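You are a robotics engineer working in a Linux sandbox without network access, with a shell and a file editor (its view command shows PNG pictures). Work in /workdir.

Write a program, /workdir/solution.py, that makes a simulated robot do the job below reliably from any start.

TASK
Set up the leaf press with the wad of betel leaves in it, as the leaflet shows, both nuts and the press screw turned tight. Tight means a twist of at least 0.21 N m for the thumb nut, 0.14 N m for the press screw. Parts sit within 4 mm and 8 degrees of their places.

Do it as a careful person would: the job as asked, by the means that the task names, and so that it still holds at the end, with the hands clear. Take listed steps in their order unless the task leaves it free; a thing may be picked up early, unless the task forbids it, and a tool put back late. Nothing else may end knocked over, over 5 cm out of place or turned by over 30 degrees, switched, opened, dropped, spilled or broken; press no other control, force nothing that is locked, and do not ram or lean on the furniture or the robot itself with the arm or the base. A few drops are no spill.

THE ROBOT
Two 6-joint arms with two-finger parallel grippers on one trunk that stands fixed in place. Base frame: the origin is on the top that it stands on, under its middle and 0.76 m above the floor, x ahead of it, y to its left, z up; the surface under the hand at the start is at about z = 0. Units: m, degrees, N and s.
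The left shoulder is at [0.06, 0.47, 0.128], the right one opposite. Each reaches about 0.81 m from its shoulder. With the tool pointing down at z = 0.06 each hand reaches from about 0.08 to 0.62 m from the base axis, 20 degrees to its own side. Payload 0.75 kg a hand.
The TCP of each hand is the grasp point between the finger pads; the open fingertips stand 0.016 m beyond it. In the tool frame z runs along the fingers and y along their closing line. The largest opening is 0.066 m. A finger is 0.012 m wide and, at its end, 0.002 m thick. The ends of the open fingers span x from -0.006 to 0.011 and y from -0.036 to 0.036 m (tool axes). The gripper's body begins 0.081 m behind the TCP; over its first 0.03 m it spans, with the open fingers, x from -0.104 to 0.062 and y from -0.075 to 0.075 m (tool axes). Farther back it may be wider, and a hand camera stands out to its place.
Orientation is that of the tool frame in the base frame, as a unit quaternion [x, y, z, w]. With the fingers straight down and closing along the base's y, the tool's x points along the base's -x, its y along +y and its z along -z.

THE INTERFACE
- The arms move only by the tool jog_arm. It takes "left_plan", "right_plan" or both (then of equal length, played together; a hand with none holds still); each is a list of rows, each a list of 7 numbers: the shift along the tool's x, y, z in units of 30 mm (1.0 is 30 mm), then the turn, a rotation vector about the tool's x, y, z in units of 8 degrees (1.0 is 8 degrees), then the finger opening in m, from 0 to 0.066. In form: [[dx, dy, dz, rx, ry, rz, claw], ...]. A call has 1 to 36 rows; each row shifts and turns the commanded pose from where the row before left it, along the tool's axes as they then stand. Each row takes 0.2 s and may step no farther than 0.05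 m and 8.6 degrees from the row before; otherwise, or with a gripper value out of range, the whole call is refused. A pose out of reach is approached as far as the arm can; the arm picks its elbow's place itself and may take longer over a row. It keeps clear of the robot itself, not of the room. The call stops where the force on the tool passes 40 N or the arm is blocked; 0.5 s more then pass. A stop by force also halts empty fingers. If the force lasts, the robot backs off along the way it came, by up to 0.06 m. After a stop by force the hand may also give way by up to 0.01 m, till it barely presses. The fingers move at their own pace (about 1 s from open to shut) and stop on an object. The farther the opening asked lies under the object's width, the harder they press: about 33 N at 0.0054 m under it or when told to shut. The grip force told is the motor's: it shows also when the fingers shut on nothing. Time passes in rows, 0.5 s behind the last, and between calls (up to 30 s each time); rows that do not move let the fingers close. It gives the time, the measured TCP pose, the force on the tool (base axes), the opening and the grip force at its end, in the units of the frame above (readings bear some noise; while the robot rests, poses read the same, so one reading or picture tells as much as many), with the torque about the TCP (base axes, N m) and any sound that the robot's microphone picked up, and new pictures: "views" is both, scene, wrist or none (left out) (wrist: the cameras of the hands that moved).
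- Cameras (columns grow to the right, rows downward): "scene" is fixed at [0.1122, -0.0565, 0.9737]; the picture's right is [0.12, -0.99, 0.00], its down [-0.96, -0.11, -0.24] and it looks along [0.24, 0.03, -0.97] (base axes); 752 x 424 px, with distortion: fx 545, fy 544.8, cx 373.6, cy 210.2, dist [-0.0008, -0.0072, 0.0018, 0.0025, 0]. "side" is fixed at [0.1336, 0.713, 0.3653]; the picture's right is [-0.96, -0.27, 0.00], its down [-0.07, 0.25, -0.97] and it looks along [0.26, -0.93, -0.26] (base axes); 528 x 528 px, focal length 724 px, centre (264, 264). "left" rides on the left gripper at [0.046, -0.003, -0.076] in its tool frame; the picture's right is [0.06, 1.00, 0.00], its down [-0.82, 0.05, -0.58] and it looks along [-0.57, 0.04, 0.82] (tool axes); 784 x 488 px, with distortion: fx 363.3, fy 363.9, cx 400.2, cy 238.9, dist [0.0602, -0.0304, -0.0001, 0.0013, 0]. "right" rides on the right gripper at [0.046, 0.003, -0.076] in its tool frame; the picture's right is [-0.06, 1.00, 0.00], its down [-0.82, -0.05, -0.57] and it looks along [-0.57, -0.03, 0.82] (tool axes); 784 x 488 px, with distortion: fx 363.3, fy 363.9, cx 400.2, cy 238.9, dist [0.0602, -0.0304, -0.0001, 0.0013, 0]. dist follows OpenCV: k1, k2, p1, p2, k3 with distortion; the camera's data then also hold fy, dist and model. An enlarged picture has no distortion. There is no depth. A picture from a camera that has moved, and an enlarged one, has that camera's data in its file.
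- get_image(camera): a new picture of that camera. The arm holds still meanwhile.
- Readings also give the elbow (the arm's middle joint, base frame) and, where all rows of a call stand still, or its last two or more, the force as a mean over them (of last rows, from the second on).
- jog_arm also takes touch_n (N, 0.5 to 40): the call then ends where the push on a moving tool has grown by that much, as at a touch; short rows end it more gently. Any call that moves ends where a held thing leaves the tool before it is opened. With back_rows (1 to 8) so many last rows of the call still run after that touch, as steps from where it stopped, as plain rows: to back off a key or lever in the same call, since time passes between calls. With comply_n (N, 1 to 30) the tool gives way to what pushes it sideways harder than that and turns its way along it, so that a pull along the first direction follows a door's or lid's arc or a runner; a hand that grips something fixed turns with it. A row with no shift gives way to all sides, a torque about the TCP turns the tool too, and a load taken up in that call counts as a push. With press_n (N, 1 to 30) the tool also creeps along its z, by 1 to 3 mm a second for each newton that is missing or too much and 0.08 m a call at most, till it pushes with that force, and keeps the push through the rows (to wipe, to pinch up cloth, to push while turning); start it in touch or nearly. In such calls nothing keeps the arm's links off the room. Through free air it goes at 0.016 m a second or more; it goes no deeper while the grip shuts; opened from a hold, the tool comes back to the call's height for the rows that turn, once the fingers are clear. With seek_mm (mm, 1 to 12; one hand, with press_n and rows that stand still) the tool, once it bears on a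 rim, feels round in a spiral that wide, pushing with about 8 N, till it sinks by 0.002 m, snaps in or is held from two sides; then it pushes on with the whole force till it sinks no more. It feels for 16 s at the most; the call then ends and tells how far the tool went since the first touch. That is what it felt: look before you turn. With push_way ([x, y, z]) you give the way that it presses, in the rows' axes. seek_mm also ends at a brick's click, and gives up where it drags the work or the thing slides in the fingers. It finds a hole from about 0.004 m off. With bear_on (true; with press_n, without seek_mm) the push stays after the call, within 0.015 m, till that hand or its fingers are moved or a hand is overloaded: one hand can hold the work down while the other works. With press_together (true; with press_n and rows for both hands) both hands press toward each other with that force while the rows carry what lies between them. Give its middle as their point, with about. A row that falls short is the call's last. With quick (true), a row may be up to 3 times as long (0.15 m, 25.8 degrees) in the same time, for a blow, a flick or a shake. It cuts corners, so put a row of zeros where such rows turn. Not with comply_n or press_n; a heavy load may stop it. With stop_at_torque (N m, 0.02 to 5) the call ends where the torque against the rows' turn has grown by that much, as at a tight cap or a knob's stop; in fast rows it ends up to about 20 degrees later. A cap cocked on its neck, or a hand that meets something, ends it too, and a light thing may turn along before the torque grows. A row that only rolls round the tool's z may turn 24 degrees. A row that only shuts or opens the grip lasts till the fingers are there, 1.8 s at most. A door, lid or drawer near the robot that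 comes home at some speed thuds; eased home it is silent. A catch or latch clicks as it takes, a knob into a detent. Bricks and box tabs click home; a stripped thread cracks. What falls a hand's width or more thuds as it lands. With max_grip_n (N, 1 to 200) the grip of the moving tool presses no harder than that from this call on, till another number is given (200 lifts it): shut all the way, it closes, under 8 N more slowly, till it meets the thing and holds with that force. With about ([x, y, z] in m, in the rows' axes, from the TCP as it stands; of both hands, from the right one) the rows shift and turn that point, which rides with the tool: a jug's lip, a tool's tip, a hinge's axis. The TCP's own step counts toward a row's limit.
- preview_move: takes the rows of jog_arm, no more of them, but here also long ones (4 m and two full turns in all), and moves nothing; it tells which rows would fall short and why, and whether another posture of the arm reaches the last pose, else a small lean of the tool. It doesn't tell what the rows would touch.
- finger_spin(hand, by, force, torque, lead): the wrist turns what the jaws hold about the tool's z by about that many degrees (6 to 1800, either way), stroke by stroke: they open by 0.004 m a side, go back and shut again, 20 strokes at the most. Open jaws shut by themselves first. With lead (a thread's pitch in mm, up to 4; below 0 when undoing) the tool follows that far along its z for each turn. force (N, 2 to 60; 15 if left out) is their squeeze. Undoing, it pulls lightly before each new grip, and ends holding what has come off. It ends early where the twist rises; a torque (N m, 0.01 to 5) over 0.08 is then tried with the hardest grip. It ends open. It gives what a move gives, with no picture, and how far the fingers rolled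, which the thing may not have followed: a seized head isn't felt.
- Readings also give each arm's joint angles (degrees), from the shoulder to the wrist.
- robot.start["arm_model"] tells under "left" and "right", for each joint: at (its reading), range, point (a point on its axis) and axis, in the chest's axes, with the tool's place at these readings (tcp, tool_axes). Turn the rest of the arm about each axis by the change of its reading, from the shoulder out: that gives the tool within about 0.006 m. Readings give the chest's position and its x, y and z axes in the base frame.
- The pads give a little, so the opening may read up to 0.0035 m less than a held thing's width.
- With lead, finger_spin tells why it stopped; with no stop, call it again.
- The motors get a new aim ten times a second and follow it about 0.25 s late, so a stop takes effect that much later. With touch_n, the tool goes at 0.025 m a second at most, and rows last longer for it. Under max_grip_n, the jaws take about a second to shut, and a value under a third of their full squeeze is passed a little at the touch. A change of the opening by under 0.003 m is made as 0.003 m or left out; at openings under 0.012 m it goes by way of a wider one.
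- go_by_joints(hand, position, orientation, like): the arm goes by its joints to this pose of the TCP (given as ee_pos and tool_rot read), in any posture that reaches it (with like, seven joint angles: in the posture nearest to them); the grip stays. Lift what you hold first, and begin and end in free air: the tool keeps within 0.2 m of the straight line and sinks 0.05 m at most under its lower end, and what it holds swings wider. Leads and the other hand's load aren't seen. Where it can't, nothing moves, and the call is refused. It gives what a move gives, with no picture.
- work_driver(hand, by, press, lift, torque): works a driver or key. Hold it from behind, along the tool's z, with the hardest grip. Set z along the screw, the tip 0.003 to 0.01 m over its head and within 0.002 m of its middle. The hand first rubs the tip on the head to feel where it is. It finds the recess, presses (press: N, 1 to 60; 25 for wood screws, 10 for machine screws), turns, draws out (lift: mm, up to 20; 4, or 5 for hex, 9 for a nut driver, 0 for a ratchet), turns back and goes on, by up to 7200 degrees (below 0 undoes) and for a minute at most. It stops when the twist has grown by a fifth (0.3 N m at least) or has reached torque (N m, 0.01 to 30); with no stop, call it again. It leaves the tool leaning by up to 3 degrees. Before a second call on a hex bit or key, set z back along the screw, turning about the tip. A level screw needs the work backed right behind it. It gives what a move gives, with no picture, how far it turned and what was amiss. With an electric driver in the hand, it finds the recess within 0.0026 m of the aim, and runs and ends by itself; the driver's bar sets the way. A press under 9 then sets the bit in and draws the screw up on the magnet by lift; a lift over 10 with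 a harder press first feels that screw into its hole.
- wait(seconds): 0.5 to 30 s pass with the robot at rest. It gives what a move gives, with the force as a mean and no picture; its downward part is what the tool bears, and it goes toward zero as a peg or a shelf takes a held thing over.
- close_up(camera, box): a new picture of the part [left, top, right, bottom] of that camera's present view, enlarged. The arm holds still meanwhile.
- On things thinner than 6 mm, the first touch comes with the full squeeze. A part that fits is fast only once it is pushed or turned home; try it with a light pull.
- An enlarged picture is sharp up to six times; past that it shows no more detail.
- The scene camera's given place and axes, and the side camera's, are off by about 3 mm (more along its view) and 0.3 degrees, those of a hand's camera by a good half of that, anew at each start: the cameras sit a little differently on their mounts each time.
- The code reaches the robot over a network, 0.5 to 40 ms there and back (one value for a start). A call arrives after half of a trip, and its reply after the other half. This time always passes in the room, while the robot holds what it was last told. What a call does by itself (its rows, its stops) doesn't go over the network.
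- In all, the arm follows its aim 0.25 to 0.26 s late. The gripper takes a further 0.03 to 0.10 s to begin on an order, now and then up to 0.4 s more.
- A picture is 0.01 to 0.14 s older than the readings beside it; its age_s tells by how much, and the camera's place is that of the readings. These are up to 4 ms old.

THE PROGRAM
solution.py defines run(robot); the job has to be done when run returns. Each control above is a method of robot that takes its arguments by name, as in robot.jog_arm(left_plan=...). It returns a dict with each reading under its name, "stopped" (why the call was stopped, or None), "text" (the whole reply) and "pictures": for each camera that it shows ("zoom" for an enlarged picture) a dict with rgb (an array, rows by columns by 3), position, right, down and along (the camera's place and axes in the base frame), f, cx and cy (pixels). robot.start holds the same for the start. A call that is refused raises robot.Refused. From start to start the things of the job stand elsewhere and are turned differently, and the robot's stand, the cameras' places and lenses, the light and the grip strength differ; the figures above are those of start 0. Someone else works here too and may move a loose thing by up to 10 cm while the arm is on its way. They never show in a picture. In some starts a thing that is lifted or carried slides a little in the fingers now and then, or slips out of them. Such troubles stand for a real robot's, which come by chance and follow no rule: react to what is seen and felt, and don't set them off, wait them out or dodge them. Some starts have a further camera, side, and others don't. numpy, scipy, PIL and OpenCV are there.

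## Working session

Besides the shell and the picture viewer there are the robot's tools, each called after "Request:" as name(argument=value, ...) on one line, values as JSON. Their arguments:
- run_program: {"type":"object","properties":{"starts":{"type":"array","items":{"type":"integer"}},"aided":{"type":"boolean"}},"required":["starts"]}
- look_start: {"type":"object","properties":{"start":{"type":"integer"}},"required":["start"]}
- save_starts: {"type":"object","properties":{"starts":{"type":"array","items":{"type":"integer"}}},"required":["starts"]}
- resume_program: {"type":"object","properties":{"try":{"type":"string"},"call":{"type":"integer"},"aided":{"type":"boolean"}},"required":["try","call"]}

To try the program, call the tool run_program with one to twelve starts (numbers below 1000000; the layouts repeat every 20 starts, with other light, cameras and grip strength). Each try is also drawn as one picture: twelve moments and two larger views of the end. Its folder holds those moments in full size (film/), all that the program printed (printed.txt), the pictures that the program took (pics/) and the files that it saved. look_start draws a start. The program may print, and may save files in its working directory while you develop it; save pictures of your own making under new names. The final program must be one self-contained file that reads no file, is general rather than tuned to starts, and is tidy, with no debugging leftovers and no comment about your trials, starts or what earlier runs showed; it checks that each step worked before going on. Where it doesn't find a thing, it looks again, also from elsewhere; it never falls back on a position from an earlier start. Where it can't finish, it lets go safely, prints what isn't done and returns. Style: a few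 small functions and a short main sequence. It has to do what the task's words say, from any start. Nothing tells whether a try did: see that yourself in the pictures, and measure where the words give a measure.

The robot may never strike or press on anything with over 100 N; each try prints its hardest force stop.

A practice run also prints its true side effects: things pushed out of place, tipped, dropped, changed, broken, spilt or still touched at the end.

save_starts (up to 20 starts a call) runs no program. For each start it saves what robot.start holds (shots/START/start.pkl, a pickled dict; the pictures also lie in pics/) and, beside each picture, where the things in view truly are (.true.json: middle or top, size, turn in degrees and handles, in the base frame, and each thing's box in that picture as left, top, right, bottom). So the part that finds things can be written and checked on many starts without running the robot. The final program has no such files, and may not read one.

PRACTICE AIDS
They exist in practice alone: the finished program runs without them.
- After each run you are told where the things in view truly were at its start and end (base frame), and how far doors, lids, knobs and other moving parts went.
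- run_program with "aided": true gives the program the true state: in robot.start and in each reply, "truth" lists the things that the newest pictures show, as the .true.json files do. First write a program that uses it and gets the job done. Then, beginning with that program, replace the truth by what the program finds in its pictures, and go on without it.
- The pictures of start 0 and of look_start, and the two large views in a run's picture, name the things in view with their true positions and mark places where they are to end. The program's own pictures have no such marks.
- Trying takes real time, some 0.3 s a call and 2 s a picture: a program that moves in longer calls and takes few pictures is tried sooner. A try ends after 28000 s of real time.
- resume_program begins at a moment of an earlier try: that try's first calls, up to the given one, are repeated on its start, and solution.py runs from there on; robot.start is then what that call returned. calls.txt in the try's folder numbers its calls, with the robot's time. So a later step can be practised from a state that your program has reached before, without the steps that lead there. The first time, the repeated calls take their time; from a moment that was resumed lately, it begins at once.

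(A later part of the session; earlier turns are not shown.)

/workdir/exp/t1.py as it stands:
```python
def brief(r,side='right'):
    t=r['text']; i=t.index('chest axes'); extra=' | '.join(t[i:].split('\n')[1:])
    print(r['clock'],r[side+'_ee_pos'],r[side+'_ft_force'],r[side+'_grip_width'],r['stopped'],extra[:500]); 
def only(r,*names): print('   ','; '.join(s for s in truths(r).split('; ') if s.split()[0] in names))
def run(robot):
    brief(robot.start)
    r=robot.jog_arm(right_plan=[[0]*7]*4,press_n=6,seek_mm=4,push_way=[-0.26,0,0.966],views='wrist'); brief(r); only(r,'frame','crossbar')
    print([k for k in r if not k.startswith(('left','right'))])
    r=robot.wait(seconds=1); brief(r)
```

```bash
cd /workdir && cat src/g_arm.py src/h_plan.py src/e_parts.py
```

```text
DOWN = np.diag([-1.0, 1.0, -1.0])
OPEN = 0.066
POLE = np.array([-0.03, 0.0])
SAG = np.radians([0, -0.3, 0.1, 0, 0, 0])
FRICTION = np.radians([0.22, 0.6, 0.55, 0.15, 0.25, 0.25])
SLACK = np.radians([0.035, 0.08, 0.1, 0.08, 0.1, 0.2])
PACE = 1 / np.radians([3.5, 3, 5, 7, 7, 8])


class Trouble(Exception):
    """A step didn't work."""


class Moved(Trouble):
    """The frame or a board isn't where it was."""


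class Arm:
    """One arm. Poses are true ones in the cloth's frame; the joints' own errors are learnt from the hand's pictures."""

    def __init__(self, robot, side):
        self.robot, self.side = robot, side
        chest = pose(np.array(robot.start["chest axes"], float).T, robot.start["chest position"])
        self.told = self.true = Linkage(apply(chest, robot.start["arm_model"][side]["point"][1]))
        self.doubt = np.diag(np.square([0.02, 0.02, 0.02, 0.06, 0.06, 0.04, 0.01, 0.008, 0.004, 0.006, 0.006, 0.001, 0.001, 0.002]))
        self.claw, self.lead, self.held, self.placed = OPEN, SAG, None, False
        self.take(robot.start)
        self.aim = self.seen_at = self.q
        self.lens = View(robot.start["pictures"][side])
        self.eye = self.calibrate(self.lens)

    def take(self, reply):
        get = lambda key: reply[f"{self.side}_{key}"]
        self.read = pose(Rotation.from_quat(get("tool_rot")).as_matrix(), get("ee_pos"))
        self.q, self.width, self.reply = self.told.solve(self.read), get("grip_width"), reply
        self.force, self.twist, self.squeeze = np.array(get("ft_force")), -self.read[:3, 2] @ get("moment"), get("finger_force")
        return reply

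    @property
    def tool(self):
        return self.true.forward(self.q)

    def calibrate(self, view):
        """The camera's pose on the hand, from the fingers in its picture."""
        view.T = inv(self.read) @ view.told
        fingers = Fingers(self.width)
        tries = [fit(fingers, pose(p=(x, y, 0)), [view], [0.002] * 3 + [0.003] * 3, (0.001, 0.0005, 0.0003, 0.0002), about=np.eye(4))
                 for x in (-0.003, 0, 0.003) for y in (-0.002, 0, 0.002)]
        return inv(max(tries, key=lambda t: t[1])[0]) @ view.T

    def look(self, cloth):
        """A picture of the hand's camera, placed by the cloth in it; the arm learns where it truly is."""
        view = View(self.robot.get_image(camera=self.side)["pictures"][self.side], self.lens.white)
        fingers = Fingers(self.width)
        for piece in fingers.both(Fingers.WEDGE) + fingers.both(Fingers.ROOT):
            view.cover(piece, 3, self.eye)
        clear = view.free.copy()
        if self.held:
            for piece in self.held.shape.pieces:
                view.cover(apply(self.held.in_hand, piece), 8, self.eye)
        self.placed |= self.learn(cloth, view)
        view.free, view.T = clear, self.tool @ self.eye
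        return view

    def learn(self, cloth, view):
        """Corrects the arm's errors by the cloth in the picture, unless that is too little to outweigh what is known."""
        self.doubt[:6, :6] += np.eye(6) * (0.0004 + 0.0006 * np.abs(self.q - self.seen_at).max()) ** 2
        self.seen_at, start = self.q, self.true.errors
        camera = lambda errors: Linkage(self.told.shoulder, errors).forward(self.q) @ self.eye
        J = np.array([gap(camera(start + 1e-5 * e), camera(start)) * 1e5 for e in np.eye(len(start))]).T
        expected = J @ self.doubt @ J.T
        for rough in (False, True)[int(np.trace(expected[:3, :3]) > 0.004 ** 2):]:
            found = cloth.locate(view, camera(start), rough)
            if found:
                T, noise, count = found
                weight, off = np.linalg.inv(expected + noise + np.diag([0.0001] * 3 + [0.0004] * 3) ** 2), gap(T, camera(start))
                if count >= (25 if rough else 10) and off @ weight @ off < 40 + count:
                    gain, errors = self.doubt @ J.T @ weight, start
                    for _ in range(3):
                        errors = start + gain @ (gap(T, camera(errors)) + J @ (errors - start))
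                    self.true, self.doubt = Linkage(self.told.shoulder, errors), self.doubt - gain @ J @ self.doubt
                    return True
        return False

    def rows_to(self, aim):
        """The rows that take the commanded pose to that of these joint angles."""
        start = self.told.forward(self.aim)
        move, self.aim = gap(self.told.forward(aim), start), aim
        n = 1 + int(max(np.linalg.norm(move[:3]) / 0.048, np.degrees(np.linalg.norm(move[3:])) / 8.4))
        axes = [rot(move[3:] * i / n) @ start[:3, :3] for i in range(n)]
        return [[*(move[:3] @ R / n / 0.03), *(np.degrees(move[3:] @ R) / n / 8), self.claw] for R in axes]

    def still(self, n):
        return [[0] * 6 + [self.claw]] * n

    def play(self, rows, may_stop=False, **options):
        """Runs the rows and tells whether they were stopped. Trouble where they shouldn't be, or the part has left the fingers."""
        for i in range(0, len(rows), 36):
            plan = [[float(v) for v in row] for row in rows[i:i + 36]]
            try:
                stopped = self.take(self.robot.jog_arm(**{self.side + "_plan": plan}, **options))["stopped"]
            except self.robot.Refused as refusal:
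                self.aim = self.q + self.lead
                raise Trouble(refusal)
            short = any("out of reach" in key for key in self.reply)
            if stopped or "press_n" in options:
                self.aim, self.lead = self.q, np.zeros(6)
            elif short:
                self.aim = self.q + self.lead
            if self.held and (self.width < 0.004 or "left the tool" in str(stopped)):
                self.held, lost, T = None, self.held, self.tool @ self.held.in_hand
                lost.T = lifted(T, 0.004 - apply(T, lost.shape.points)[:, 2].min())
                raise Trouble(f"the {lost.kind} left the fingers")
            if short or (stopped and not may_stop):
                raise Trouble(stopped or f"the {self.side} arm falls short")
        return bool(stopped)

    def follow(self, path, rest=1):
        """Goes through these joint angles. Each joint's aim leads it by what its friction holds back,
        and by what it fell short of in the last move."""
        at, short, rows = self.q, self.aim - self.q - self.lead, []
        for q in np.clip(path, *Linkage.LIMITS):
            moves = abs(q - at) > SLACK
            self.lead = np.where(moves, SAG + FRICTION * np.sign(q - at), self.lead)
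            at = np.where(moves, q, at)
            rows += self.rows_to(at + self.lead + short)
        self.play(rows + self.still(rest))

    def roll(self, angle, rest=0, pace=24, **options):
        """Turns the last joint alone, by at most pace degrees a row."""
        n = 1 + int(abs(np.degrees(angle)) / pace)
        self.aim = self.aim + angle * np.eye(6)[5]
        return self.play([[0] * 5 + [np.degrees(angle) / n / 8, self.claw]] * n + self.still(rest), **options)

    def go(self, goal, step=0.01):
        """Goes straight to goal, or as far as the arm stretches."""
        start = self.tool
        move = gap(self.toward(start, goal), start)
        n = 1 + int(max(np.linalg.norm(move[:3]) / step, np.linalg.norm(move[3:]) / (8 * step)))
        self.follow([self.true.solve(nudge(start, move * i / n)) for i in range(1, n + 1)])

    def toward(self, start, goal):
        """The last pose on the line from start to goal that the arm reaches."""
        line = (nudge(start, gap(goal, start) * share) for share in np.linspace(1, 0, 11))
        return next((T for T in line if self.strain(T) < np.inf), start)

    def ease(self, goal, way=-UP, point=(0, 0, 0.02), within=1, steer=0.8):
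        """Feels its way in small steps till the point of the tool is at its place in goal, or till the hand bears on something.
        Where it arrives too far to the side, it takes a new run-up. Gives how much of the way is left."""
        free, left, point, run_ups = max(2, -self.force @ way), np.inf, pose(p=point), 2
        for count in range(25):
            miss, before, push = gap(goal @ point, self.tool @ point), left, -self.force @ way
            left = miss[:3] @ way
            miss[:3] -= way * left
            moving = before - left > 0.0008
            if count == 1 and moving and not self.held:
                free = max(free, push)
            if push > free + (5 if moving else 3.2):
                break
            free += 0.25 * moving * (push - free)
            step = np.clip(0.7 * left, 0.0015, 0.006)
            if left < 0.001:
                if not run_ups or max(np.linalg.norm(miss[:3]), -left / 2) < within:
                    break
                step, run_ups = left - 0.005, run_ups - 1
            self.follow([self.true.solve(nudge(self.tool @ point, steer * miss + np.r_[way * step, 0, 0, 0]) @ inv(point))], 0)
        return left

    def seek(self):
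        """Presses down lightly and feels round for the hole."""
        self.relax()
        self.play(self.still(4), may_stop=True, press_n=6, seek_mm=4, push_way=[float(v) for v in -self.tool[2, :3]])

    def relax(self):
        """Takes the push off whatever the hand touches."""
        self.lead = SAG
        self.play(self.rows_to(self.q + self.lead))

    def fingers(self, opening, force=None):
        self.claw = float(np.clip(opening, 0, OPEN))
        self.play(self.still(4), **({"max_grip_n": force} if force else {}))

    @property
    def parking(self):
        return downward(0, (0.25, self.told.shoulder[1], 0.27))

    def cloud(self):
        hand = hand_points(max(self.claw, self.width))
        return np.vstack([hand, apply(self.held.in_hand, self.held.shape.points)]) if self.held else hand

    def cramped(self, T):
        """Whether the arm at this pose comes too near the camera's post or its own base."""
        base, wrist, shares = self.told.shoulder, apply(T, -self.true.hand), np.array([[0], [0.25], [0.5], [1]])
        arm, hand = wrist + shares * (base - wrist), wrist + shares * (T[:3, 3] - wrist)
        return near(POLE, 0.125)(np.vstack([arm, hand])).any() or near(base, 0.18)(hand).any()

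    def strain(self, T):
        """How awkward a pose is for the arm; infinite out of reach."""
        spare = np.degrees(self.true.spare(self.true.solve(T)))
        if (spare < (2, 1, 4, 3, 1, 3)).any() or self.cramped(T):
            return np.inf
        return (np.clip(1 - spare / (20, 10, 35, 20, 12, 25), 0, 1) ** 2).sum() * 2 + 1 + T[2, 2]

    def travel(self, goal, room):
        """Goes to goal by the shortest of some ways that keeps well clear of everything."""
        cloud, start, end = self.cloud(), self.q, self.true.solve(goal)
        raised = lambda q, a: np.clip(q + np.radians(a) * np.array([0, -1, 0.3, 0, 0.7 * np.cos(q[3]), 0]), *Linkage.LIMITS)
        rng = np.random.default_rng(0)
        ways = [[start, raised(start, a), raised(end, b), end] for a in (0, 5, 10, 18, 28) for b in (0, 5, 10, 18, 28)]
        ways += [[start, raised(start, a), raised((start + end) / 2 + rng.normal(0, 0.3, 6), 20), raised(end, a), end] for a in (0, 5, 12) * 20]
        length = lambda way: np.linalg.norm(np.diff(way, axis=0)[:, :3], axis=1).sum()
        least, best = 25, None
        for way in sorted(ways, key=length):
            path, cost = joint_line(way), length(way)
            for q in np.vstack([np.linspace(a, b, 4)[1:] for a, b in zip([start, *path], path)]):
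                if cost > least:
                    break
                T = self.true.forward(q)
                cost += room.risk(apply(T, cloud)) + 2 * self.cramped(T)
            if cost < least:
                least, best = cost, path
        if best is None:
            raise Trouble(f"the {self.side} arm finds no clear way")
        self.lead = self.aim - self.q
        self.follow(best, 2)


def joint_line(way):
    """Joint angles through these corners, a row's worth apart."""
    return np.vstack([between(a * PACE, b * PACE, 1)[1:] / PACE for a, b in zip(way, way[1:]) if (a != b).any()] or way[-1:])


def close_up(robot, camera, view, point, radius):
    middle = view.project(np.asarray(point, float))
    half = view.K[0, 0] * radius / np.linalg.norm(view.eye - point)
    size = np.array(view.rgb.shape[1::-1])
    half = np.minimum(max(half, size[1] / 12) * size / size[1], size / 2)
    if np.any(middle < 0) or np.any(middle > size):
        return None
    middle = np.clip(middle, half, size - half)
    box = [int(v) for v in (*(middle - half), *(middle + half))]
    return View(robot.close_up(camera=camera, box=box)["pictures"]["zoom"], view.white)


def downward(yaw, p):
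    """The tool pointing down; at yaw 0 its camera looks along the base's x."""
    return pose(rot(UP * yaw) @ DOWN, p)
PADS, TIPS = 0.003, 0.0169  # the middle of the pads along the tool's x, and the finger ends along its z
SIGHT = np.array([-0.47, 0, 0.88])  # from the hand's camera to the pads
TURNING = (45, -45, 60, -60, 75, -75, 90, -90, 105, -105, 120, -120, 135, -135)
# kind: the squeeze, and its grips: the width there, the fingers' opening round that, the height on the part's axis,
# how far the finger ends go past that, and the leans of the tool from the axis
GRIPS = {
    "beaker": (15, [(0.058, 0.066, 0.046, 0.005, (0, 15, -15)), (0.058, 0.066, 0.026, 0.006, TURNING)]),
    "basket": (15, [(0.0486, 0.06, 0.043, 0.006, (0, 15, -15)), (0.0486, 0.06, 0.018, 0.006, TURNING[6:]), (0.0486, 0.06, 0.041, 0.005, TURNING[:6])]),
    "wad": (1, [(0.033, 0.048, 0.011, 0.0035, (0, 15, -15)), (0.033, 0.048, 0.009, 0.004, TURNING[:8])]),
    "piston": (10, [(0.016, 0.032, 0.039, 0.007, (0, 15, -15, 30, -30)), (0.016, 0.032, 0.027, 0.005, TURNING)]),
    "crossbar": (30, [(0.03, 0.042, 0.0055, 0.0025, (0, 15, -15, 25, -25))]),
    "nut": (19, [(0.027, 0.04, 0.009, 0.005, (0, 6, -6, 20, -20, 35, -35)), (0.027, 0.04, 0.009, 0.004, TURNING),
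                 (0.016, 0.032, 0.002, 0.003, (135, -135, 150, -150))]),
    "screw": (22, [(0.04, 0.057, 0.054, 0.01, (0, 6, -6, 20, -20)), (0.04, 0.057, 0.054, 0.008, TURNING),
                   (0.012, 0.028, 0.01, 0.007, TURNING[10:] + (150, -150))]),
}
# kind: how far it goes down its thread, the thread's pitch, and the twist that is asked for
THREADS = {"nut": (0.0065, 0.00125, 0.21), "screw": (0.01, 0.00175, 0.14)}


class Thing:
    """T: its pose, None while it is held or not found. views: the hand's pictures that last showed it.
    origin: where it was last picked up. not_at: spots where it was looked for in vain. askew: it may lie tilted without showing it.
    strokes: how often a fingertip has drawn it toward the middle of its seat."""

    def __init__(self, kind):
        self.kind, self.shape = kind, SHAPES[kind]
        self.T = self.in_hand = self.seat = self.origin = None
        self.views, self.not_at, self.seated, self.askew, self.strokes = [], [], False, False, 0

    @property
    def points(self):
        return apply(self.T, self.shape.points)

    @property
    def middle(self):
        return apply(self.T, self.shape.middle)

    def at_seat(self, T):
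        """Whether the part at T stands upright in its seat or on its thread, or the wad lies anyhow in the basket."""
        if self.seat.host.T is None:
            return False
        off = apply(T, self.shape.middle) - apply(self.seat.T, self.shape.middle)
        if self.kind == "wad":
            return np.linalg.norm(off) < 0.016
        return np.linalg.norm(off[:2]) < 0.006 and T[2, 2] > 0.95 and -0.025 < off[2] < 0.012

    def spins(self, T, grasp, sway):
        """Turns about its own axis that leave the part at T as it is. Where it lies, they keep the fingers level, within sway steps."""
        if self.kind == "crossbar":
            return np.array([0, np.pi])
        steps = np.arange(24) if abs(T[2, 2]) > 0.5 else np.add.outer((0, 12), np.arange(-sway, sway + 1)).ravel()
        return np.arctan2(T[2, 1], T[2, 0]) + np.arctan2(grasp.T[0, 1], grasp.T[1, 1]) + SPINS[steps]


class Place:
    """A pose for a part, on a host or on the table. rim: how high over it the part may meet an edge.
    floor: how high over it the finger ends have to stay. snug: it leaves the part next to no play. tipped: the part falls flat from it."""

    def __init__(self, local, host=None, rim=0.0, floor=-1.0, snug=False, tipped=False):
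        self.local, self.host, self.rim, self.floor, self.snug, self.tipped, self.misses = local, host, rim, floor, snug, tipped, 0

    @property
    def T(self):
        return self.host.T @ self.local if self.host else self.local

    def fall(self, grasp):
        """From how high a part in this grasp has to be let go."""
        return max(0, self.floor - apply(grasp.T, grasp.hand)[:, 2].min())


class Grasp:
    """The tool's pose T in a part's frame, the hand's points as it opens there, and what speaks against this grasp and against seating with it.
    The camera should look at a thread aslant from above, and the wad falls straightest from upright fingers."""

    def __init__(self, kind, T, width, opening, cost=0):
        self.T, self.width, self.opening, self.cost, self.hand = T, width, opening, cost, hand_points(opening)
        self.lean, steep = np.degrees(np.arccos(np.clip(-T[2, 2], -1, 1))), -T[2, :3] @ SIGHT
        self.seating = max(0, 25 * (steep - 0.87), 12 * (0.4 - steep)) if kind in THREADS else float(kind == "wad" and self.lean > 5)
        if abs(T[2, 1]) > 0.14 or self.lean > (100 if kind in THREADS else 35):
            self.seating = np.inf


def grasps(kind):
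    """The tool leans about its closing line and, to take a bar that lies askew by its edges or its faces, rolls.
    Low parts may be taken less deep, and the bar off its middle."""
    ways = [(0, 0, lean, *grip) for *grip, leans in GRIPS[kind][1] for lean in leans]
    if kind == "crossbar":
        ways += [(0, roll, 0, 0.03, 0.042, 0.0055, 0.0045) for roll in (12, -12, 20, -20)]
        ways = [(x, *way[1:]) for way in ways for x in (0, 0.02, -0.02)]
        ways += [(x, roll, 0, 0.011, 0.022, 0.0055, -0.005) for roll in (82, -82, 90, -90) for x in (0.023, -0.023)]
    return [Grasp(kind, pose(rot([np.radians(roll), 0, 0]) @ turn_y(np.radians(lean)) @ DOWN, (x, 0, height)) @ pose(p=(-PADS, 0, depth - less - TIPS)),
                  width, opening, 40 * abs(x) + 400 * less + 0.3 * (0 < abs(lean) < 10) + 0.03 * min(abs(roll), 90 - abs(roll)))
            for x, roll, lean, width, opening, height, depth in ways for less in (0, 0.0025)[:1 + (kind in ("crossbar", "nut"))]]


def held_grasp(arm):
    return Grasp(arm.held.kind, inv(arm.held.in_hand), arm.width, arm.width + 0.012)


def effort(arm, room, hand, tool, lift):
    """How hard it is to work at this tool pose, and to leave it backward or upward; infinite where it can't be done."""
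    cost = arm.strain(tool)
    if cost == np.inf or arm.strain(backed(tool, 0.015)) == np.inf:
        return np.inf
    P = apply(tool, hand)
    margin = min(room.clearance(P), room.clearance(P - 0.02 * tool[:3, 2]))
    return max(cost, arm.strain(lifted(tool, lift))) + (np.inf, 2.5, 0.8, 0.2, 0)[margin] + 25 * room.trespass(P)


def best_spin(arm, grasp, room, thing, place=None, lift=0.03):
    """The effort of taking the part with this grasp, or of leaving it at the place, and the part's easiest turn for that."""
    extra = grasp.seating if place is thing.seat else 0
    if extra == np.inf:
        return extra, 0
    T, lift = (lifted(place.T, place.fall(grasp)), max(0, place.rim - place.fall(grasp)) + 0.012) if place else (thing.T, lift)
    tools = [(spun(T, angle) @ grasp.T, angle) for angle in thing.spins(T, grasp, 0 if place else 2)]
    return min((extra + effort(arm, room, grasp.hand, tool, lift) + 0.05 * abs(arm.true.solve(tool) - arm.q).max(), angle) for tool, angle in tools)


def fingertip(arms, room, spots, past):
    """The arm, and the tool's pose about a spot, that suit best to bring one end of the open fingers down on each of these spots,
    or that far past them with its inner face."""
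    hand = hand_points(OPEN)
    ways = [(arm, pose(turn_z(yaw) @ turn_y(lean) @ DOWN) @ pose(p=(-PADS, side * (OPEN / 2 + 0.001 + past), -TIPS)))
            for arm in arms for yaw in SPINS for lean in (0, 0.14, -0.14) for side in (1, -1)]
    costs = [max(effort(arm, room, hand, pose(p=spot) @ tool, 0.05) for spot in spots) for arm, tool in ways]
    if min(costs) == np.inf:
        raise Trouble("no finger gets into the basket")
    return ways[np.argmin(costs)]


def stands(room, kind):
    """Free level places to set a part down on, upright and lying, or the bar flat and tipped, the roomiest first."""
    tall = cv2.distanceTransform((room.height < 0.01).astype(np.uint8), cv2.DIST_L2, 3) * room.STEP
    spots = np.array([(x, y, 0) for x in np.arange(0.1, room.far - 0.03, 0.015) for y in np.arange(room.sides[0] + 0.04, room.sides[1] - 0.04, 0.015)])
    spots = spots[np.argsort(0.15 * abs(spots[:, 1]) - np.minimum(tall[room.cells(spots)], 0.09))]
    bar = kind == "crossbar"
    stances = [(0, yaw) for yaw in (SPINS[:12:3] if bar else SPINS[:int(kind != "screw")])]
    stances += [(angle, yaw) for yaw in SPINS[::3] for angle in ((30, 50) if bar else LOOKS[kind][3][:1])]
    places = []
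    for angle, yaw in stances:
        T, taken = resting(kind, angle, yaw, np.zeros(3)), []
        P = apply(T, SHAPES[kind].points[::3])
        for spot in spots:
            if len(taken) < (3 if angle or bar else 8) and all(np.linalg.norm(spot - other) > 0.08 for other in taken):
                low, high = room.ground(P * 1.15 + spot)
                if high < min(0.009, low + 0.001) and room.clearance(P + spot + UP * 0.012) == 4:
                    taken.append(spot)
                    places.append(Place(pose(T[:3, :3], T[:3, 3] + spot + UP * high), tipped=bar and angle > 0))
    return places


def route(arms, room, thing):
    """The first move of the easiest way for the part to its seat, straight or with new grasps at stops on the table:
    the arm, its grasp, and the place to bring the part to."""
    efforts = lambda holds, places: np.array([[best_spin(*hold, room, thing, place)[0] for hold in holds] for place in places])
    holds = [(arm, grasp) for grasp in grasps(thing.kind) for arm in arms]
    first = [(arm, held_grasp(arm)) for arm in arms if arm.held] or holds
    costs = np.array([grasp.cost for _, grasp in holds])
    taking = efforts(holds, [None])[0] + costs if first is holds else 0
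    places = [thing.seat]
    total = taking + efforts(first, places)
    if total.min() > 2.5 or thing.askew:
        places += stands(room, thing.kind)
        table = efforts(holds, places)
        hops = (table[:, None] + table[None] + costs).min(axis=2) + 2
        onward = np.where([place.tipped for place in places], 8, np.r_[0, hops[1:, 0]])
        for _ in range(2):
            onward = np.minimum(onward, (hops + onward).min(axis=1))
        total = taking + (table if first is holds else efforts(first, places)) + onward[:, None]
        total[0] += 50 * thing.askew
    if total.min() == np.inf:
        raise Trouble(f"no way to bring the {thing.kind} to its place")
    place, hold = np.unravel_index(total.argmin(), total.shape)
    return *first[hold], places[place]


def viewpoint(arm, room, point, distance, unlike=()):
    """A clear tool pose from which the hand's camera sees the point, from another side than the views in unlike."""
    options, cloud = [], arm.cloud() if arm.held else hand_points(OPEN)
    for yaw in SPINS:
        for far, lean in ((1, 0), (1, -0.3), (1, 0.3), (1.15, 0.15), (1.3, 0), (1.3, 0.35), (1.7, 0), (1.7, 0.35), (1.7, -0.35)):
            R = turn_z(yaw) @ turn_y(-lean) @ DOWN
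            way = R @ arm.eye[:3, 2]
            T = pose(R, point - way * distance * far - R @ arm.eye[:3, 3])
            same = max([way @ unit(point - view.eye) for view in unlike], default=0)
            cost = arm.strain(T) + 2 * far + 0.2 * abs(arm.true.solve(T) - arm.q).max() + 15 * max(0, same - 0.85)
            options.append((cost, len(options), T))
    for cost, _, T in sorted(options):
        P = apply(T, cloud)
        if cost < np.inf and P[:, 2].min() > 0.068 and room.clearance(P, 0.025) == 4 and room.in_sight(apply(T, arm.eye[:3, 3]), point):
            return T
    return None
POST_X = 62.0
BOARD = ((-160, -52.5, 0), (160, 52.5, 8))
POST = [(0, 16), (7.2, 16), (7.2, 118), (4, 118), (4, 141.7), (2.8, 143), (0, 143)]
SHAPES = {
    "blue board": Shape([], [BOARD]),
    "teal board": Shape([(75, [(13, 8), (13, 34), (6.5, 34)])], [BOARD] + [((x - 4, -48, 8), (x + 4, -8, 18)) for x in (-30, -110)]),
    "frame": Shape([(0, [(34, 16), (34, 22.5), (31, 22.5), (31, 16)]), (POST_X, POST), (-POST_X, POST)], [((-85, -48, 3), (85, 48, 16))], 4.5),
    "beaker": Shape([(0, [(0, 0), (27.5, 0), (29, 1.5), (29, 52), (27.3, 51.2), (27.3, 2), (0, 2)])]),
    "basket": Shape([(0, [(0, 0), (22, 0), (24.3, 3), (24.3, 30), (31, 30), (31, 33), (24.3, 33), (24.3, 49), (22.1, 47), (22.1, 2), (0, 2)])]),
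    "wad": Shape([(0, [(0, 0), (14.6, 0), (15.6, 4), (15.6, 12), (14.8, 17.7), (0, 17.7)])], soft=True),
    "piston": Shape([(0, [(0, 0), (19, 0), (20.4, 1), (20.4, 8.8), (8, 12), (8, 44.3), (0, 44.3)])]),
    "crossbar": Shape([(0, [(12, 11), (12, 14), (7.6, 14)]), (POST_X, [(4.8, 11)]), (-POST_X, [(4.8, 11)])], [((-80, -15, 0.5), (80, 15, 11))], 1),
    "nut": Shape([(0, [(4.2, 0), (8, 0), (8, 5.8), (13.65, 5.8), (13.02, 14), (4.2, 14)])]),
    "screw": Shape([(0, [(0, 0), (4, 0), (5.8, 3.5), (5.8, 24), (11, 24), (11, 28), (6, 28), (6, 46), (17.6, 46), (20.35, 49), (20.35, 59),
                         (17.6, 62), (0, 62)])], lobed=46),
}


class Fingers:
    """The outlines of the two finger ends in the tool frame."""
    LINES = np.array([[(7.5, 0, 16.9), (-0.7, 0, 16.9)], [(-1.7, 0, 16.9), (-16.7, 4.1, -25)], [(8.5, 4.2, 14), (14.6, 15.8, -15)]]) / 1000
    WEDGE = np.array([(-1.7, 0, 17), (8.5, 0, 17), (8.5, 3, 17), (-21, 5, -36), (19, 5, -36), (19, 24, -36), (-21, 24, -36)]) / 1000
    ROOT = np.array([(x, y, z) for x in (-22, 30) for y in (5, 26) for z in (-42, -66)]) / 1000
    lobed, middle = np.inf, np.zeros(3)

    def __init__(self, opening):
        self.both = lambda P: [(P + (0, opening / 2, 0)) * (1, side, 1) for side in (1, -1)]

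    def edges(self, eye, spacing):
        lines = np.vstack(self.both(self.LINES))
        a, b = np.repeat(lines, 14, axis=0).transpose(1, 0, 2)
        return a + (b - a) * np.tile(np.linspace(0.1, 1, 14), len(lines))[:, None], unit(b - a)


FINGER = np.vstack([frustum((-3, 0, 9.5, 3, 17), (-21, 5, 19, 24, -36), 4), frustum((-21, 5, 19, 24, -36), (-22, 5, 30, 26, -75), 8)]) / 1000
BODY = np.vstack([frustum((x0, -y, x1, y, z0), (x0, -y, x1, y, z1), 9) for x0, x1, y, z0, z1 in
                  ((-25, 25, 75, -75, -112), (25, 64, 14, -74, -102), (-106, -25, 35, -105, -145), (-38, 38, 42, -112, -240))]) / 1000


def hand_points(opening):
    finger = FINGER + (0, opening / 2, 0)
    return np.vstack([finger, finger * (1, -1, 1), BODY])
```

```bash
cd /workdir && cat build.sh rs lg exp/trace.py t1.py; ls exp; ls runs | tail -20
```

```text
#!/bin/bash
# usage: build.sh main.py  -> solution.py
cd /workdir; for f in src/[a-y]_*.py "$@"; do cat $f; echo; echo; done > solution.py; python3 -m py_compile solution.py
#!/bin/bash
# usage: rs run call   (build for resume)
cd /workdir; echo "RESUME=('$1',$2)" > /tmp/resume.py; ./build.sh exp/trace.py /tmp/resume.py "${@:3}"
#!/bin/bash
# usage: lg run from to
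grep -v "! jog_arm {[^}]*} {\"[a-z]* joints allow a turn about the tool's z of\": \[[-0-9., ]*\]}$" /workdir/runs/$1/log.txt | awk -v a=${2:-0} -v b=${3:-99999} '$1+0>=a && $1+0<=b' | grep -v "${SKIP:-zzzz}" | sed "s/\"[a-z]* joints allow a turn about the tool's z of\": \[[-0-9., ]*\]//" | cut -c1-${W:-230}
import pickle,time,sys,os,traceback
LOG=open('log.txt','w'); KEEP=[]; S=dict(calls=0,truth=[],bench=None,part=None,ease=None,t0=time.process_time())
np.set_printoptions(suppress=True,precision=1,linewidth=200,floatmode='fixed',sign=' ')
NAMES={'leaf press frame':'frame','juice beaker':'beaker','strainer basket':'basket','betel leaf wad':'wad','piston':'piston','crossbar':'crossbar','thumb nut':'nut','press screw':'screw','strainer board':'blue board','crossbar board':'teal board'}
def log(*a): print(f"{S['calls']:3d}",*a,file=LOG,flush=True)
def v3(v): return '['+' '.join(f'{x:.1f}' for x in v)+']'
def fmt(T): return 'None' if T is None else f"{v3(T[:3,3]*1000)} t{np.degrees(np.arccos(np.clip(T[2,2],-1,1))):.0f} y{np.degrees(np.arctan2(T[1,0],T[0,0])):.0f}"
def fg(d): return v3(d[:3]*1000)+v3(np.degrees(d[3:]))
def truths(*only): return '; '.join(f"{NAMES[t['name']]} {[round(v*1000) for v in t['centre']]} y{t['yaw']:.0f} t{t.get('tilt',0):.0f}" for t in S['truth'] if NAMES.get(t['name']) in only)
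class Proxy:
    def __init__(s,r): s.r=r; s.start=r.start; s.Refused=r.Refused
    def __getattr__(s,name):
        def call(**k):
            if S['calls']>S.get('cap',1300) or S.get('prints',0)>S.get('pcap',9): raise SystemError('dev cap')
            r=getattr(s.r,name)(**k); S['calls']+=1; S['clock']=r.get('clock',S.get('clock',0))
            if r.get('truth') and r.get('pictures'): S['truth']=r['truth']
            extra={a:b for a,b in r.items() if b and a not in('text','pictures','truth','clock') and not a.startswith(('left_','right_','chest')) and 'joints allow' not in a and not a.startswith(('stopped in','stops so far'))}
            if name=='finger_spin' and not S.get('spun'): S['spun']=1; log(r['text'][-700:])
            if extra: log('   !',name,{a:b for a,b in k.items() if 'plan' not in a},extra)
            return r
        return call
def wrap(owner,name,after=None,before=None):
    f=owner[name] if isinstance(owner,dict) else getattr(owner,name)
    def g(*a,**k):
        caller=sys._getframe(1).f_code.co_name
        if caller=='<genexpr>': caller=sys._getframe(2).f_code.co_name
        m=before(*a,**k) if before else None
        r=f(*a,**k)
        if after: after(r,m,caller,*a,**k)
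        return r
    if isinstance(owner,dict): owner[name]=g
    else: setattr(owner,name,g)
G=globals()
def after_look(v,b,c,arm,cloth):
    B=S['bench']; log('  look',arm.side[0],c,'learnt' if S.get('learnt') else 'NOT learnt',fg(gap(arm.tool,b)),'|',truths(S['part'].kind if S['part'] else '',*(['frame'] if c in('sits','grip') and S['part'].kind in THREADS else [])))
    KEEP.append(dict(call=S['calls'],side=arm.side,T=v.T,white=v.white,eye=arm.eye,width=arm.width,things=[(t.kind,t.T) for t in B.known()],held=arm.held and (arm.held.kind,arm.held.in_hand),truth=S['truth']))
wrap(Arm,'look',after_look,lambda arm,c:arm.tool)
wrap(Arm,'learn',lambda r,*a:S.update(learnt=r))
FITS=[]
def after_fit(r,m,c,kind,tries,views,*a,**k):
    if c in('search','inspect'): FITS.append((r[1],fmt(r[0]))); return
    if c=='confirm' and (r[1]>.25 and np.linalg.norm(gap(r[0],tries[0])[:3])<.001 or r[2]<.3): return
    if c=='slid' and len(tries)<8 and np.linalg.norm(gap(r[0],tries[0])[:3])<.0015 and r[1]>.3: return
    log('   fit',c,kind,f'{r[1]:.2f}/{r[2]:.2f}',fg(gap(r[0],tries[0])),len(tries))
def fits():
    best=sorted(FITS,reverse=True); FITS.clear(); return ' '.join(f'{s:.2f}' for s,_ in best[:4])+(' best '+best[0][1] if best else '')
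wrap(Bench,'search',lambda r,m,c,B,t,*a,**k:(log('   search',c,t.kind,fits(),f'-> {len(r)}'),FITS.extend(m)),lambda *a,**k:(FITS[:],FITS.clear())[0])
wrap(G,'best_fit',after_fit)
MOUTH=[]
wrap(G,'fit',lambda r,m,c,sh,T,*a,**k:isinstance(sh,Detail) and MOUTH.append(r[1:]))
wrap(Bench,'sight',lambda r,m,c,B,pl,v:(log('   sight',fg(gap(pl.T,m)),'mouth %.2f/%.2f'%max(MOUTH) if MOUTH else ''),MOUTH.clear()),lambda B,pl,v:pl.T)
def lean(T): return f"lean {np.degrees(np.arctan2(-T[0,2]*0+np.hypot(T[0,2],T[1,2]),-T[2,2])):.0f} h{apply(T,UP*TIPS)[2]*1000:.0f}"
wrap(G,'route',lambda r,m,c,arms,room,th:log(' route',th.kind,r[0].side,lean(r[1].T),'SEAT' if r[2] is th.seat else 'stand '+fmt(r[2].T),f'{time.process_time()-m:.1f}s'),lambda *a:time.process_time())
def ease_before(arm,goal,way=-UP,point=(0,0,.02),**k): S['ease']=(goal,point,way,[]); return S['calls']
def ease_after(r,m,c,arm,goal,way=-UP,point=(0,0,.02),**k):
    steps=S['ease'][3]; S['ease']=None
    log('  ease',f'left {r*1000:.1f}',fg(gap(goal@pose(p=point),arm.tool@pose(p=point))),' '.join(steps))
wrap(Arm,'ease',ease_after,ease_before)
def play_after(r,m,c,arm,rows,**k):
    if S['ease']:
        goal,point,way,steps=S['ease']; d=gap(goal@pose(p=point),arm.tool@pose(p=point))[:3]; l=d@way
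        steps.append(f'{l*1000:.1f}/{np.linalg.norm(d-l*way)*1000:.1f}/{arm.force[2]:.0f}')
wrap(Arm,'play',play_after)
wrap(Arm,'travel',lambda r,m,c,arm,goal,room:log('  travel',arm.side[0],c,v3(goal[:3,3]*1000),f'tilt {np.degrees(np.arccos(min(1,-goal[2,2]))):.0f} miss',fg(gap(goal,arm.tool))))
wrap(Arm,'fingers',lambda r,m,c,arm,o,f=None:log('  fingers',c,f'{o*1000:.0f} -> {arm.width*1000:.1f}',arm.reply[arm.side+'_finger_force'],fg(gap(arm.tool,m))),lambda arm,*a:arm.tool)
wrap(Arm,'seek',lambda r,m,c,arm:log('  seek moved',fg(gap(arm.tool,m))),lambda arm:arm.tool)
wrap(Bench,'inspect',lambda r,m,c,B,p,**k:log(' inspect',p.kind,fits(),'lost:',[q.kind for q in B.parts if q.T is None]))
wrap(Bench,'survey',lambda r,m,c,B:log(' survey',c,truths(*NAMES.values())))
wrap(Arm,'roll',lambda r,m,c,arm,a,**k:log('  roll',c,f'{np.degrees(a):.0f} J6 {np.degrees(arm.q[5]):.1f} twist {arm.twist:.2f} w{arm.width*1000:.1f} F',v3(arm.force),v3((arm.tool-m)[:3,3]*1000),'STOP'*r),lambda arm,*a,**k:arm.tool)
def wadstate():
    t={NAMES.get(t['name']):t for t in S['truth']}
    return v3(1000*(np.array(t['wad']['centre'])-t['basket']['centre']))+f" t{t['wad'].get('tilt',0):.0f}" if 'wad' in t and 'basket' in t else ''
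wrap(G,'stroke',lambda r,m,c,B,w,a,b,past=0:log(' STROKE',m,'asked',v3((b-a)*1000),'F',v3(B.busy.force)),lambda *a,**k:wadstate())
wrap(G,'settles',lambda r,m,c,B,w:log(' SETTLES',r,'seen',v3(1000*(w.middle-w.seat.T[:3,3])),'true',wadstate()))
wrap(G,'sits',lambda r,m,c,B,p:log(' sits',p.kind,r))
class Pick(pickle.Pickler):
    def persistent_id(s,o):
        if isinstance(o,Proxy): return 'robot'
        if isinstance(o,type) and G.get(o.__name__) is o and o.__name__!='Rotation': return 'class:'+o.__name__
        if isinstance(o,Shape): return 'shape:'+[k for k,v in SHAPES.items() if v is o][0]
        if isinstance(o,Cloth) and not getattr(s,'all',0): return 'cloth'
        if isinstance(o,View): o.slopes=o.greens=None
def thaw(path,robot,cloth=None):
    class Un(pickle.Unpickler):
        def persistent_load(s,i): return robot if i=='robot' else cloth if i=='cloth' else G[i[6:]] if i.startswith('class') else SHAPES[i[6:]]
    return Un(open(path,'rb')).load()
def checkpoint(B):
    if not os.path.exists('cloth.pkl'):
        p=Pick(open('cloth.pkl','wb')); p.all=1; p.dump((B.cloth,B.scene))
    C=copy.copy(B); C.scene=C.first=None
    for a in B.arms: a.reply=None
    for t in B.parts:
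        if t.seated: t.views=[]
    Pick(open(f"ck{S['calls']}.pkl",'wb')).dump(C)
def mount_before(B,p):
    S['part']=p; checkpoint(B); log('=== MOUNT',p.kind,f"t {S.get('clock',0):.0f}",f"cpu {time.process_time()-S['t0']:.0f}s")
wrap(G,'mount',None,mount_before)
wrap(G,'tighten',None,lambda B,p:(checkpoint(B),log('=== TIGHTEN',p.kind)))
_print=print
def print(*a,**k):
    if 'file' not in k: log('PRINT',*a); S['prints']=S.get('prints',0)+1
    _print(*a,**k)
RESUME=None
_run=run; _init=Bench.__init__; _begin=Bench.begin; _steps=steps
def run(robot):
    robot=Proxy(robot)
    def init(B,r):
        S['bench']=B
        if not RESUME: return _init(B,r)
        cloth,scene=thaw(f'/workdir/runs/{RESUME[0]}/cloth.pkl',r)
        B.__dict__.update(thaw(f'/workdir/runs/{RESUME[0]}/ck{RESUME[1]}.pkl',r,cloth).__dict__); B.scene=scene; B.first=scene[0]; S['calls']=RESUME[1]
        Bench.begin=lambda B:None
        for p in B.parts: p.__dict__.setdefault('strokes',0)
        G['steps']=lambda B:[p for p in _steps(B) if not p.seated]
    Bench.__init__=init
    try: _run(robot)
    except SystemError: log('DEV CAP'); _print('dev cap')
    except Exception:
        log(traceback.format_exc()); raise
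    finally: pickle.dump(KEEP,open('keep.pkl','wb')); log('END',f"cpu {time.process_time()-S['t0']:.0f}s mem",__import__('resource').getrusage(0).ru_maxrss//1024)
from dev import *
B,order=thawed('051_start126',118); wad=order[2]
K=[k for k,g in looks('051_start126') if k['call']>200][0]
wad.T=[T for a,T in K['things'] if a=='wad'][0]; print(fmt(wad.T),wad.middle,wad.T[:3,2])
room=B.room(wad); print('far',room.far, [b.points[:,0].max() for b in B.boards])
def show(room):
    for g in grasps('wad'): print(f'{g.lean:.0f}',[f'{best_spin(a,g,room,wad)[0]:.1f}' for a in B.arms],end='; ')
    try: a,g,pl=route(B.arms,room,wad); print('\n',a.side,g.lean,fmt(pl.T))
    except Trouble as e: print('\n',e)
show(room)
for extra in (.02,.04):
    b=Thing('blue board'); b.T=pose(p=(room.far+extra-B.boards[0].points[:,0].max(),0,0))@B.boards[0].T
    show(Room(B.known(wad)+[b],B.cloth.dishes))
v=B.scene[0]; im=cv2.resize(v.rgb[:,:,::-1],None,fx=2,fy=2)
for x in (room.far,room.far+.05,room.far+.1):
    for y in np.arange(-.3,.4,.02): cv2.circle(im,tuple(int(2*c) for c in v.project(np.array([x,y,0]))),2,(0,255,255),-1)
cv2.imwrite('v/a.png',im[:400,300:1200])
body.py
calib.py
collect.py
common.py
drag.py
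drop.py
phys.py
phys2.py
phys_job.py
servo.py
servo2.py
servo3.py
t1.py
topple.py
topple2.py
trace.py
w1.py
wad.py
wadonly.py
x1.py
xbase.py
039_start111
039_start116
039_start117
040_start109
041_start109
042_start91
043_start91
044_start91
045_start91
046_start91
047_start91
048_start91
049_start91
050_start91
051_start122
051_start123
051_start125
051_start126
051_start128
051_start130
```

```bash
cd /workdir && W=200 ./lg 051_start126 118 230 | grep -v "   fit\|   search" | head -90
```

```text
118   look l look_at learnt [-0.4 -0.4 0.3][-0.1 0.0 -0.0] | basket [299, 63, 63] y-71 t0
118  sits basket True
118 === MOUNT wad t 169 cpu 61s
119   travel l look_at [451.2 248.6 86.7] tilt 0 miss [1.9 0.9 2.5][0.3 -0.6 -0.2]
120   look l look_at learnt [0.7 0.6 0.2][-0.0 -0.0 0.0] | wad [435, 190, 14] y-74 t23
121   travel l look_at [402.2 231.5 86.7] tilt 0 miss [1.0 -0.4 1.7][-0.0 -0.3 0.0]
122   look l look_at learnt [0.0 0.0 -0.2][0.0 0.0 -0.0] | wad [435, 190, 14] y-74 t23
122  inspect wad 0.29 0.29 0.29 0.26 best [442.1 199.7 2.7] t0 y-0 lost: []
122  route wad left lean 0 h8 stand [400.0 240.3 8.0] t0 y0 1.9s
123   travel l approach [444.2 197.5 62.1] tilt 0 miss [-0.3 0.3 1.8][-0.1 -0.5 -0.1]
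124   look l approach learnt [0.2 -0.2 0.3][-0.0 -0.1 -0.0] | wad [435, 190, 14] y-74 t23
131   ease left -0.1 [0.4 0.8 0.1][0.2 0.0 -0.0] 26.2/0.7/2 21.4/0.2/2 15.2/0.3/2 8.7/0.2/2 2.8/1.1/3 1.1/1.0/3 -0.1/0.9/3
133   fingers clasp 0 -> 33.7 2.7 [0.6 -0.9 0.1][-0.4 -0.2 0.0]
134   fingers clasp 38 -> 38.5 0.1 [-0.4 0.1 -0.0][0.1 0.1 -0.0]
135   fingers clasp 0 -> 34.8 0.6 [0.0 -0.1 0.0][-0.1 0.1 0.1]
136   look l check_hand learnt [0.0 0.1 -0.2][0.0 0.0 0.0] | wad [434, 189, 14] y-74 t22
137    ! jog_arm {} {'stopped': 'stopped in row 6 (left hand): the held thing left the tool; the commanded pose is now the measured one'}
137 PRINT Trying again: the wad left the fingers.
139   fingers back_off 10 -> 10.0 0.0 [-0.4 0.3 0.1][0.0 0.1 -0.0]
141   travel l use [250.0 470.0 270.0] tilt 0 miss [4.2 -1.3 1.1][0.7 0.8 -0.0]
148  survey mount frame [299, 63, 72] y-82 t0; beaker [298, 63, 42] y-11 t0; basket [299, 63, 63] y-71 t0; wad [434, 187, 14] y-79 t20; piston [260, 235, 30] y-140 t0; crossbar [207, -148, 25] y-1 t0;
149   travel l look_at [402.5 231.9 85.1] tilt 0 miss [-0.6 -2.2 -1.2][0.2 0.3 -0.2]
150   fingers look_at 66 -> 65.5 0.1 [0.4 -0.1 -0.1][-0.1 -0.2 0.0]
151   look l look_at learnt [-0.1 -0.0 -0.2][0.0 0.0 -0.0] | wad [434, 187, 14] y-79 t20
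152   travel l look_at [451.5 249.1 85.1] tilt 0 miss [0.8 1.2 0.6][-0.1 -0.0 -0.2]
153   look l look_at learnt [0.4 0.2 0.3][-0.0 0.0 -0.0] | wad [434, 187, 14] y-79 t20
153  inspect wad 0.30 0.29 0.29 0.27 best [440.7 196.5 2.6] t0 y-1 lost: []
153  route wad left lean 0 h8 stand [400.0 240.3 8.0] t0 y0 1.9s
154   travel l approach [439.8 194.0 62.0] tilt 0 miss [-0.9 2.5 0.2][0.4 0.6 -0.1]
155   look l approach learnt [-0.2 0.0 -0.2][0.0 0.1 0.0] | wad [434, 187, 14] y-79 t20
161   ease left -0.9 [-0.1 -0.7 0.9][-0.2 -0.1 -0.1] 26.1/1.7/2 20.0/0.5/3 13.8/0.4/3 8.3/0.8/2 3.1/1.0/3 -0.9/0.7/2
163   fingers clasp 0 -> 34.8 0.6 [0.8 0.3 0.2][0.1 -0.2 -0.2]
164   look l check_hand learnt [-0.0 0.2 0.2][0.0 0.0 0.0] | wad [433, 187, 14] y-79 t20
165  route wad left lean 0 h9 stand [430.0 90.3 0.0] t0 y0 1.8s
166    ! jog_arm {} {'stopped': 'stopped in row 4 (left hand): the held thing left the tool; the commanded pose is now the measured one'}
166 PRINT Trying again: the wad left the fingers.
168   fingers back_off 10 -> 10.0 0.0 [-0.3 -0.4 0.0][-0.2 0.0 0.2]
170   travel l use [250.0 470.0 270.0] tilt 0 miss [3.1 -2.5 0.7][1.2 0.7 -0.1]
177  survey mount frame [299, 63, 72] y-82 t0; beaker [298, 63, 42] y-11 t0; basket [299, 63, 63] y-71 t0; wad [487, 124, 17] y-46 t90; piston [260, 235, 30] y-140 t0; crossbar [207, -148, 25] y-1 t0;
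178   travel l look_at [395.9 151.7 85.1] tilt 0 miss [-1.9 -1.8 -1.3][0.4 0.3 0.0]
179   fingers look_at 66 -> 65.9 0.1 [0.0 0.0 0.0][0.0 0.0 0.0]
180   look l look_at learnt [-0.0 -0.5 0.4][-0.1 -0.1 -0.0] | wad [487, 124, 17] y-46 t90
181   travel l look_at [444.9 168.9 85.1] tilt 0 miss [2.6 0.3 -1.7][0.2 -0.1 0.1]
182   look l look_at learnt [0.0 0.0 -0.5][0.0 0.1 -0.0] | wad [487, 124, 17] y-46 t90
182  inspect wad 0.30 0.15 0.13 0.05 best [498.8 139.3 18.5] t90 y-135 lost: []
182 PRINT Trying again: no way to bring the wad to its place.
184   fingers back_off 76 -> 65.9 0.1 [-1.2 0.7 -1.8][-0.2 0.0 0.0]
186   travel l use [250.0 470.0 270.0] tilt 0 miss [5.2 0.2 0.9][1.2 0.9 0.2]
193  survey mount frame [299, 63, 72] y-82 t0; beaker [298, 63, 42] y-11 t0; basket [299, 63, 63] y-71 t0; wad [487, 124, 17] y-46 t90; piston [260, 235, 30] y-140 t0; crossbar [207, -148, 25] y-1 t0;
194   travel l look_at [453.2 166.9 97.2] tilt 0 miss [0.2 0.4 -3.1][0.5 0.5 0.3]
195   look l look_at learnt [0.3 -0.0 0.6][0.0 -0.1 0.0] | wad [487, 124, 17] y-46 t90
196   travel l look_at [443.5 115.9 97.2] tilt 0 miss [-0.1 -1.6 -1.6][-0.1 0.3 0.0]
197   look l look_at learnt [0.3 -0.3 -0.8][0.0 -0.0 0.1] | wad [487, 124, 17] y-46 t90
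197  inspect wad 0.41 0.41 0.41 0.19 best [498.8 138.8 18.4] t90 y-137 lost: []
197 PRINT Trying again: no way to bring the wad to its place.
199   fingers back_off 76 -> 65.9 0.1 [-0.1 0.1 -0.1][0.0 -0.0 0.0]
201   travel l use [250.0 470.0 270.0] tilt 0 miss [1.3 -1.0 2.3][1.1 0.8 0.3]
208  survey mount frame [299, 63, 72] y-82 t0; beaker [298, 63, 42] y-11 t0; basket [299, 63, 63] y-71 t0; wad [487, 124, 17] y-46 t90; piston [260, 235, 30] y-140 t0; crossbar [207, -148, 25] y-1 t0;
209   travel l look_at [453.1 166.5 97.1] tilt 0 miss [1.1 -1.3 -2.9][0.1 0.2 0.1]
210   look l look_at learnt [-0.2 -0.3 0.4][-0.0 -0.0 -0.0] | wad [487, 124, 17] y-46 t90
211   travel l look_at [443.5 115.5 97.1] tilt 0 miss [0.9 0.2 -1.5][0.1 0.0 0.2]
212   look l look_at learnt [0.2 0.1 -0.4][0.0 -0.0 0.0] | wad [487, 124, 17] y-46 t90
212  inspect wad 0.42 0.41 0.40 0.18 best [498.8 138.6 18.6] t90 y-136 lost: []
212 PRINT Trying again: no way to bring the wad to its place.
214   fingers back_off 76 -> 65.9 0.0 [-0.1 -0.0 0.0][0.0 -0.0 0.0]
216   travel l use [250.0 470.0 270.0] tilt 0 miss [3.2 -3.1 1.2][1.1 0.9 0.4]
223  survey mount frame [299, 63, 72] y-82 t0; beaker [298, 63, 42] y-11 t0; basket [299, 63, 63] y-71 t0; wad [487, 124, 17] y-46 t90; piston [260, 235, 30] y-140 t0; crossbar [207, -148, 25] y-1 t0;
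224   travel l look_at [453.0 166.4 97.3] tilt 0 miss [0.5 0.0 -3.4][0.4 0.5 0.2]
225   look l look_at learnt [-0.4 -0.0 0.2][0.0 0.0 -0.0] | wad [487, 124, 17] y-46 t90
226   travel l look_at [443.4 115.4 97.3] tilt 0 miss [-0.1 -1.2 -2.0][0.1 0.3 0.1]
227   look l look_at learnt [0.1 -0.1 -0.1][0.1 -0.1 0.0] | wad [487, 124, 17] y-46 t90
227  inspect wad 0.38 0.38 0.38 0.19 best [498.8 138.7 18.5] t90 y-136 lost: []
227 PRINT Trying again: no way to bring the wad to its place.
229   fingers back_off 76 -> 65.9 0.1 [-0.1 -0.0 0.1][0.0 0.0 -0.0]
```

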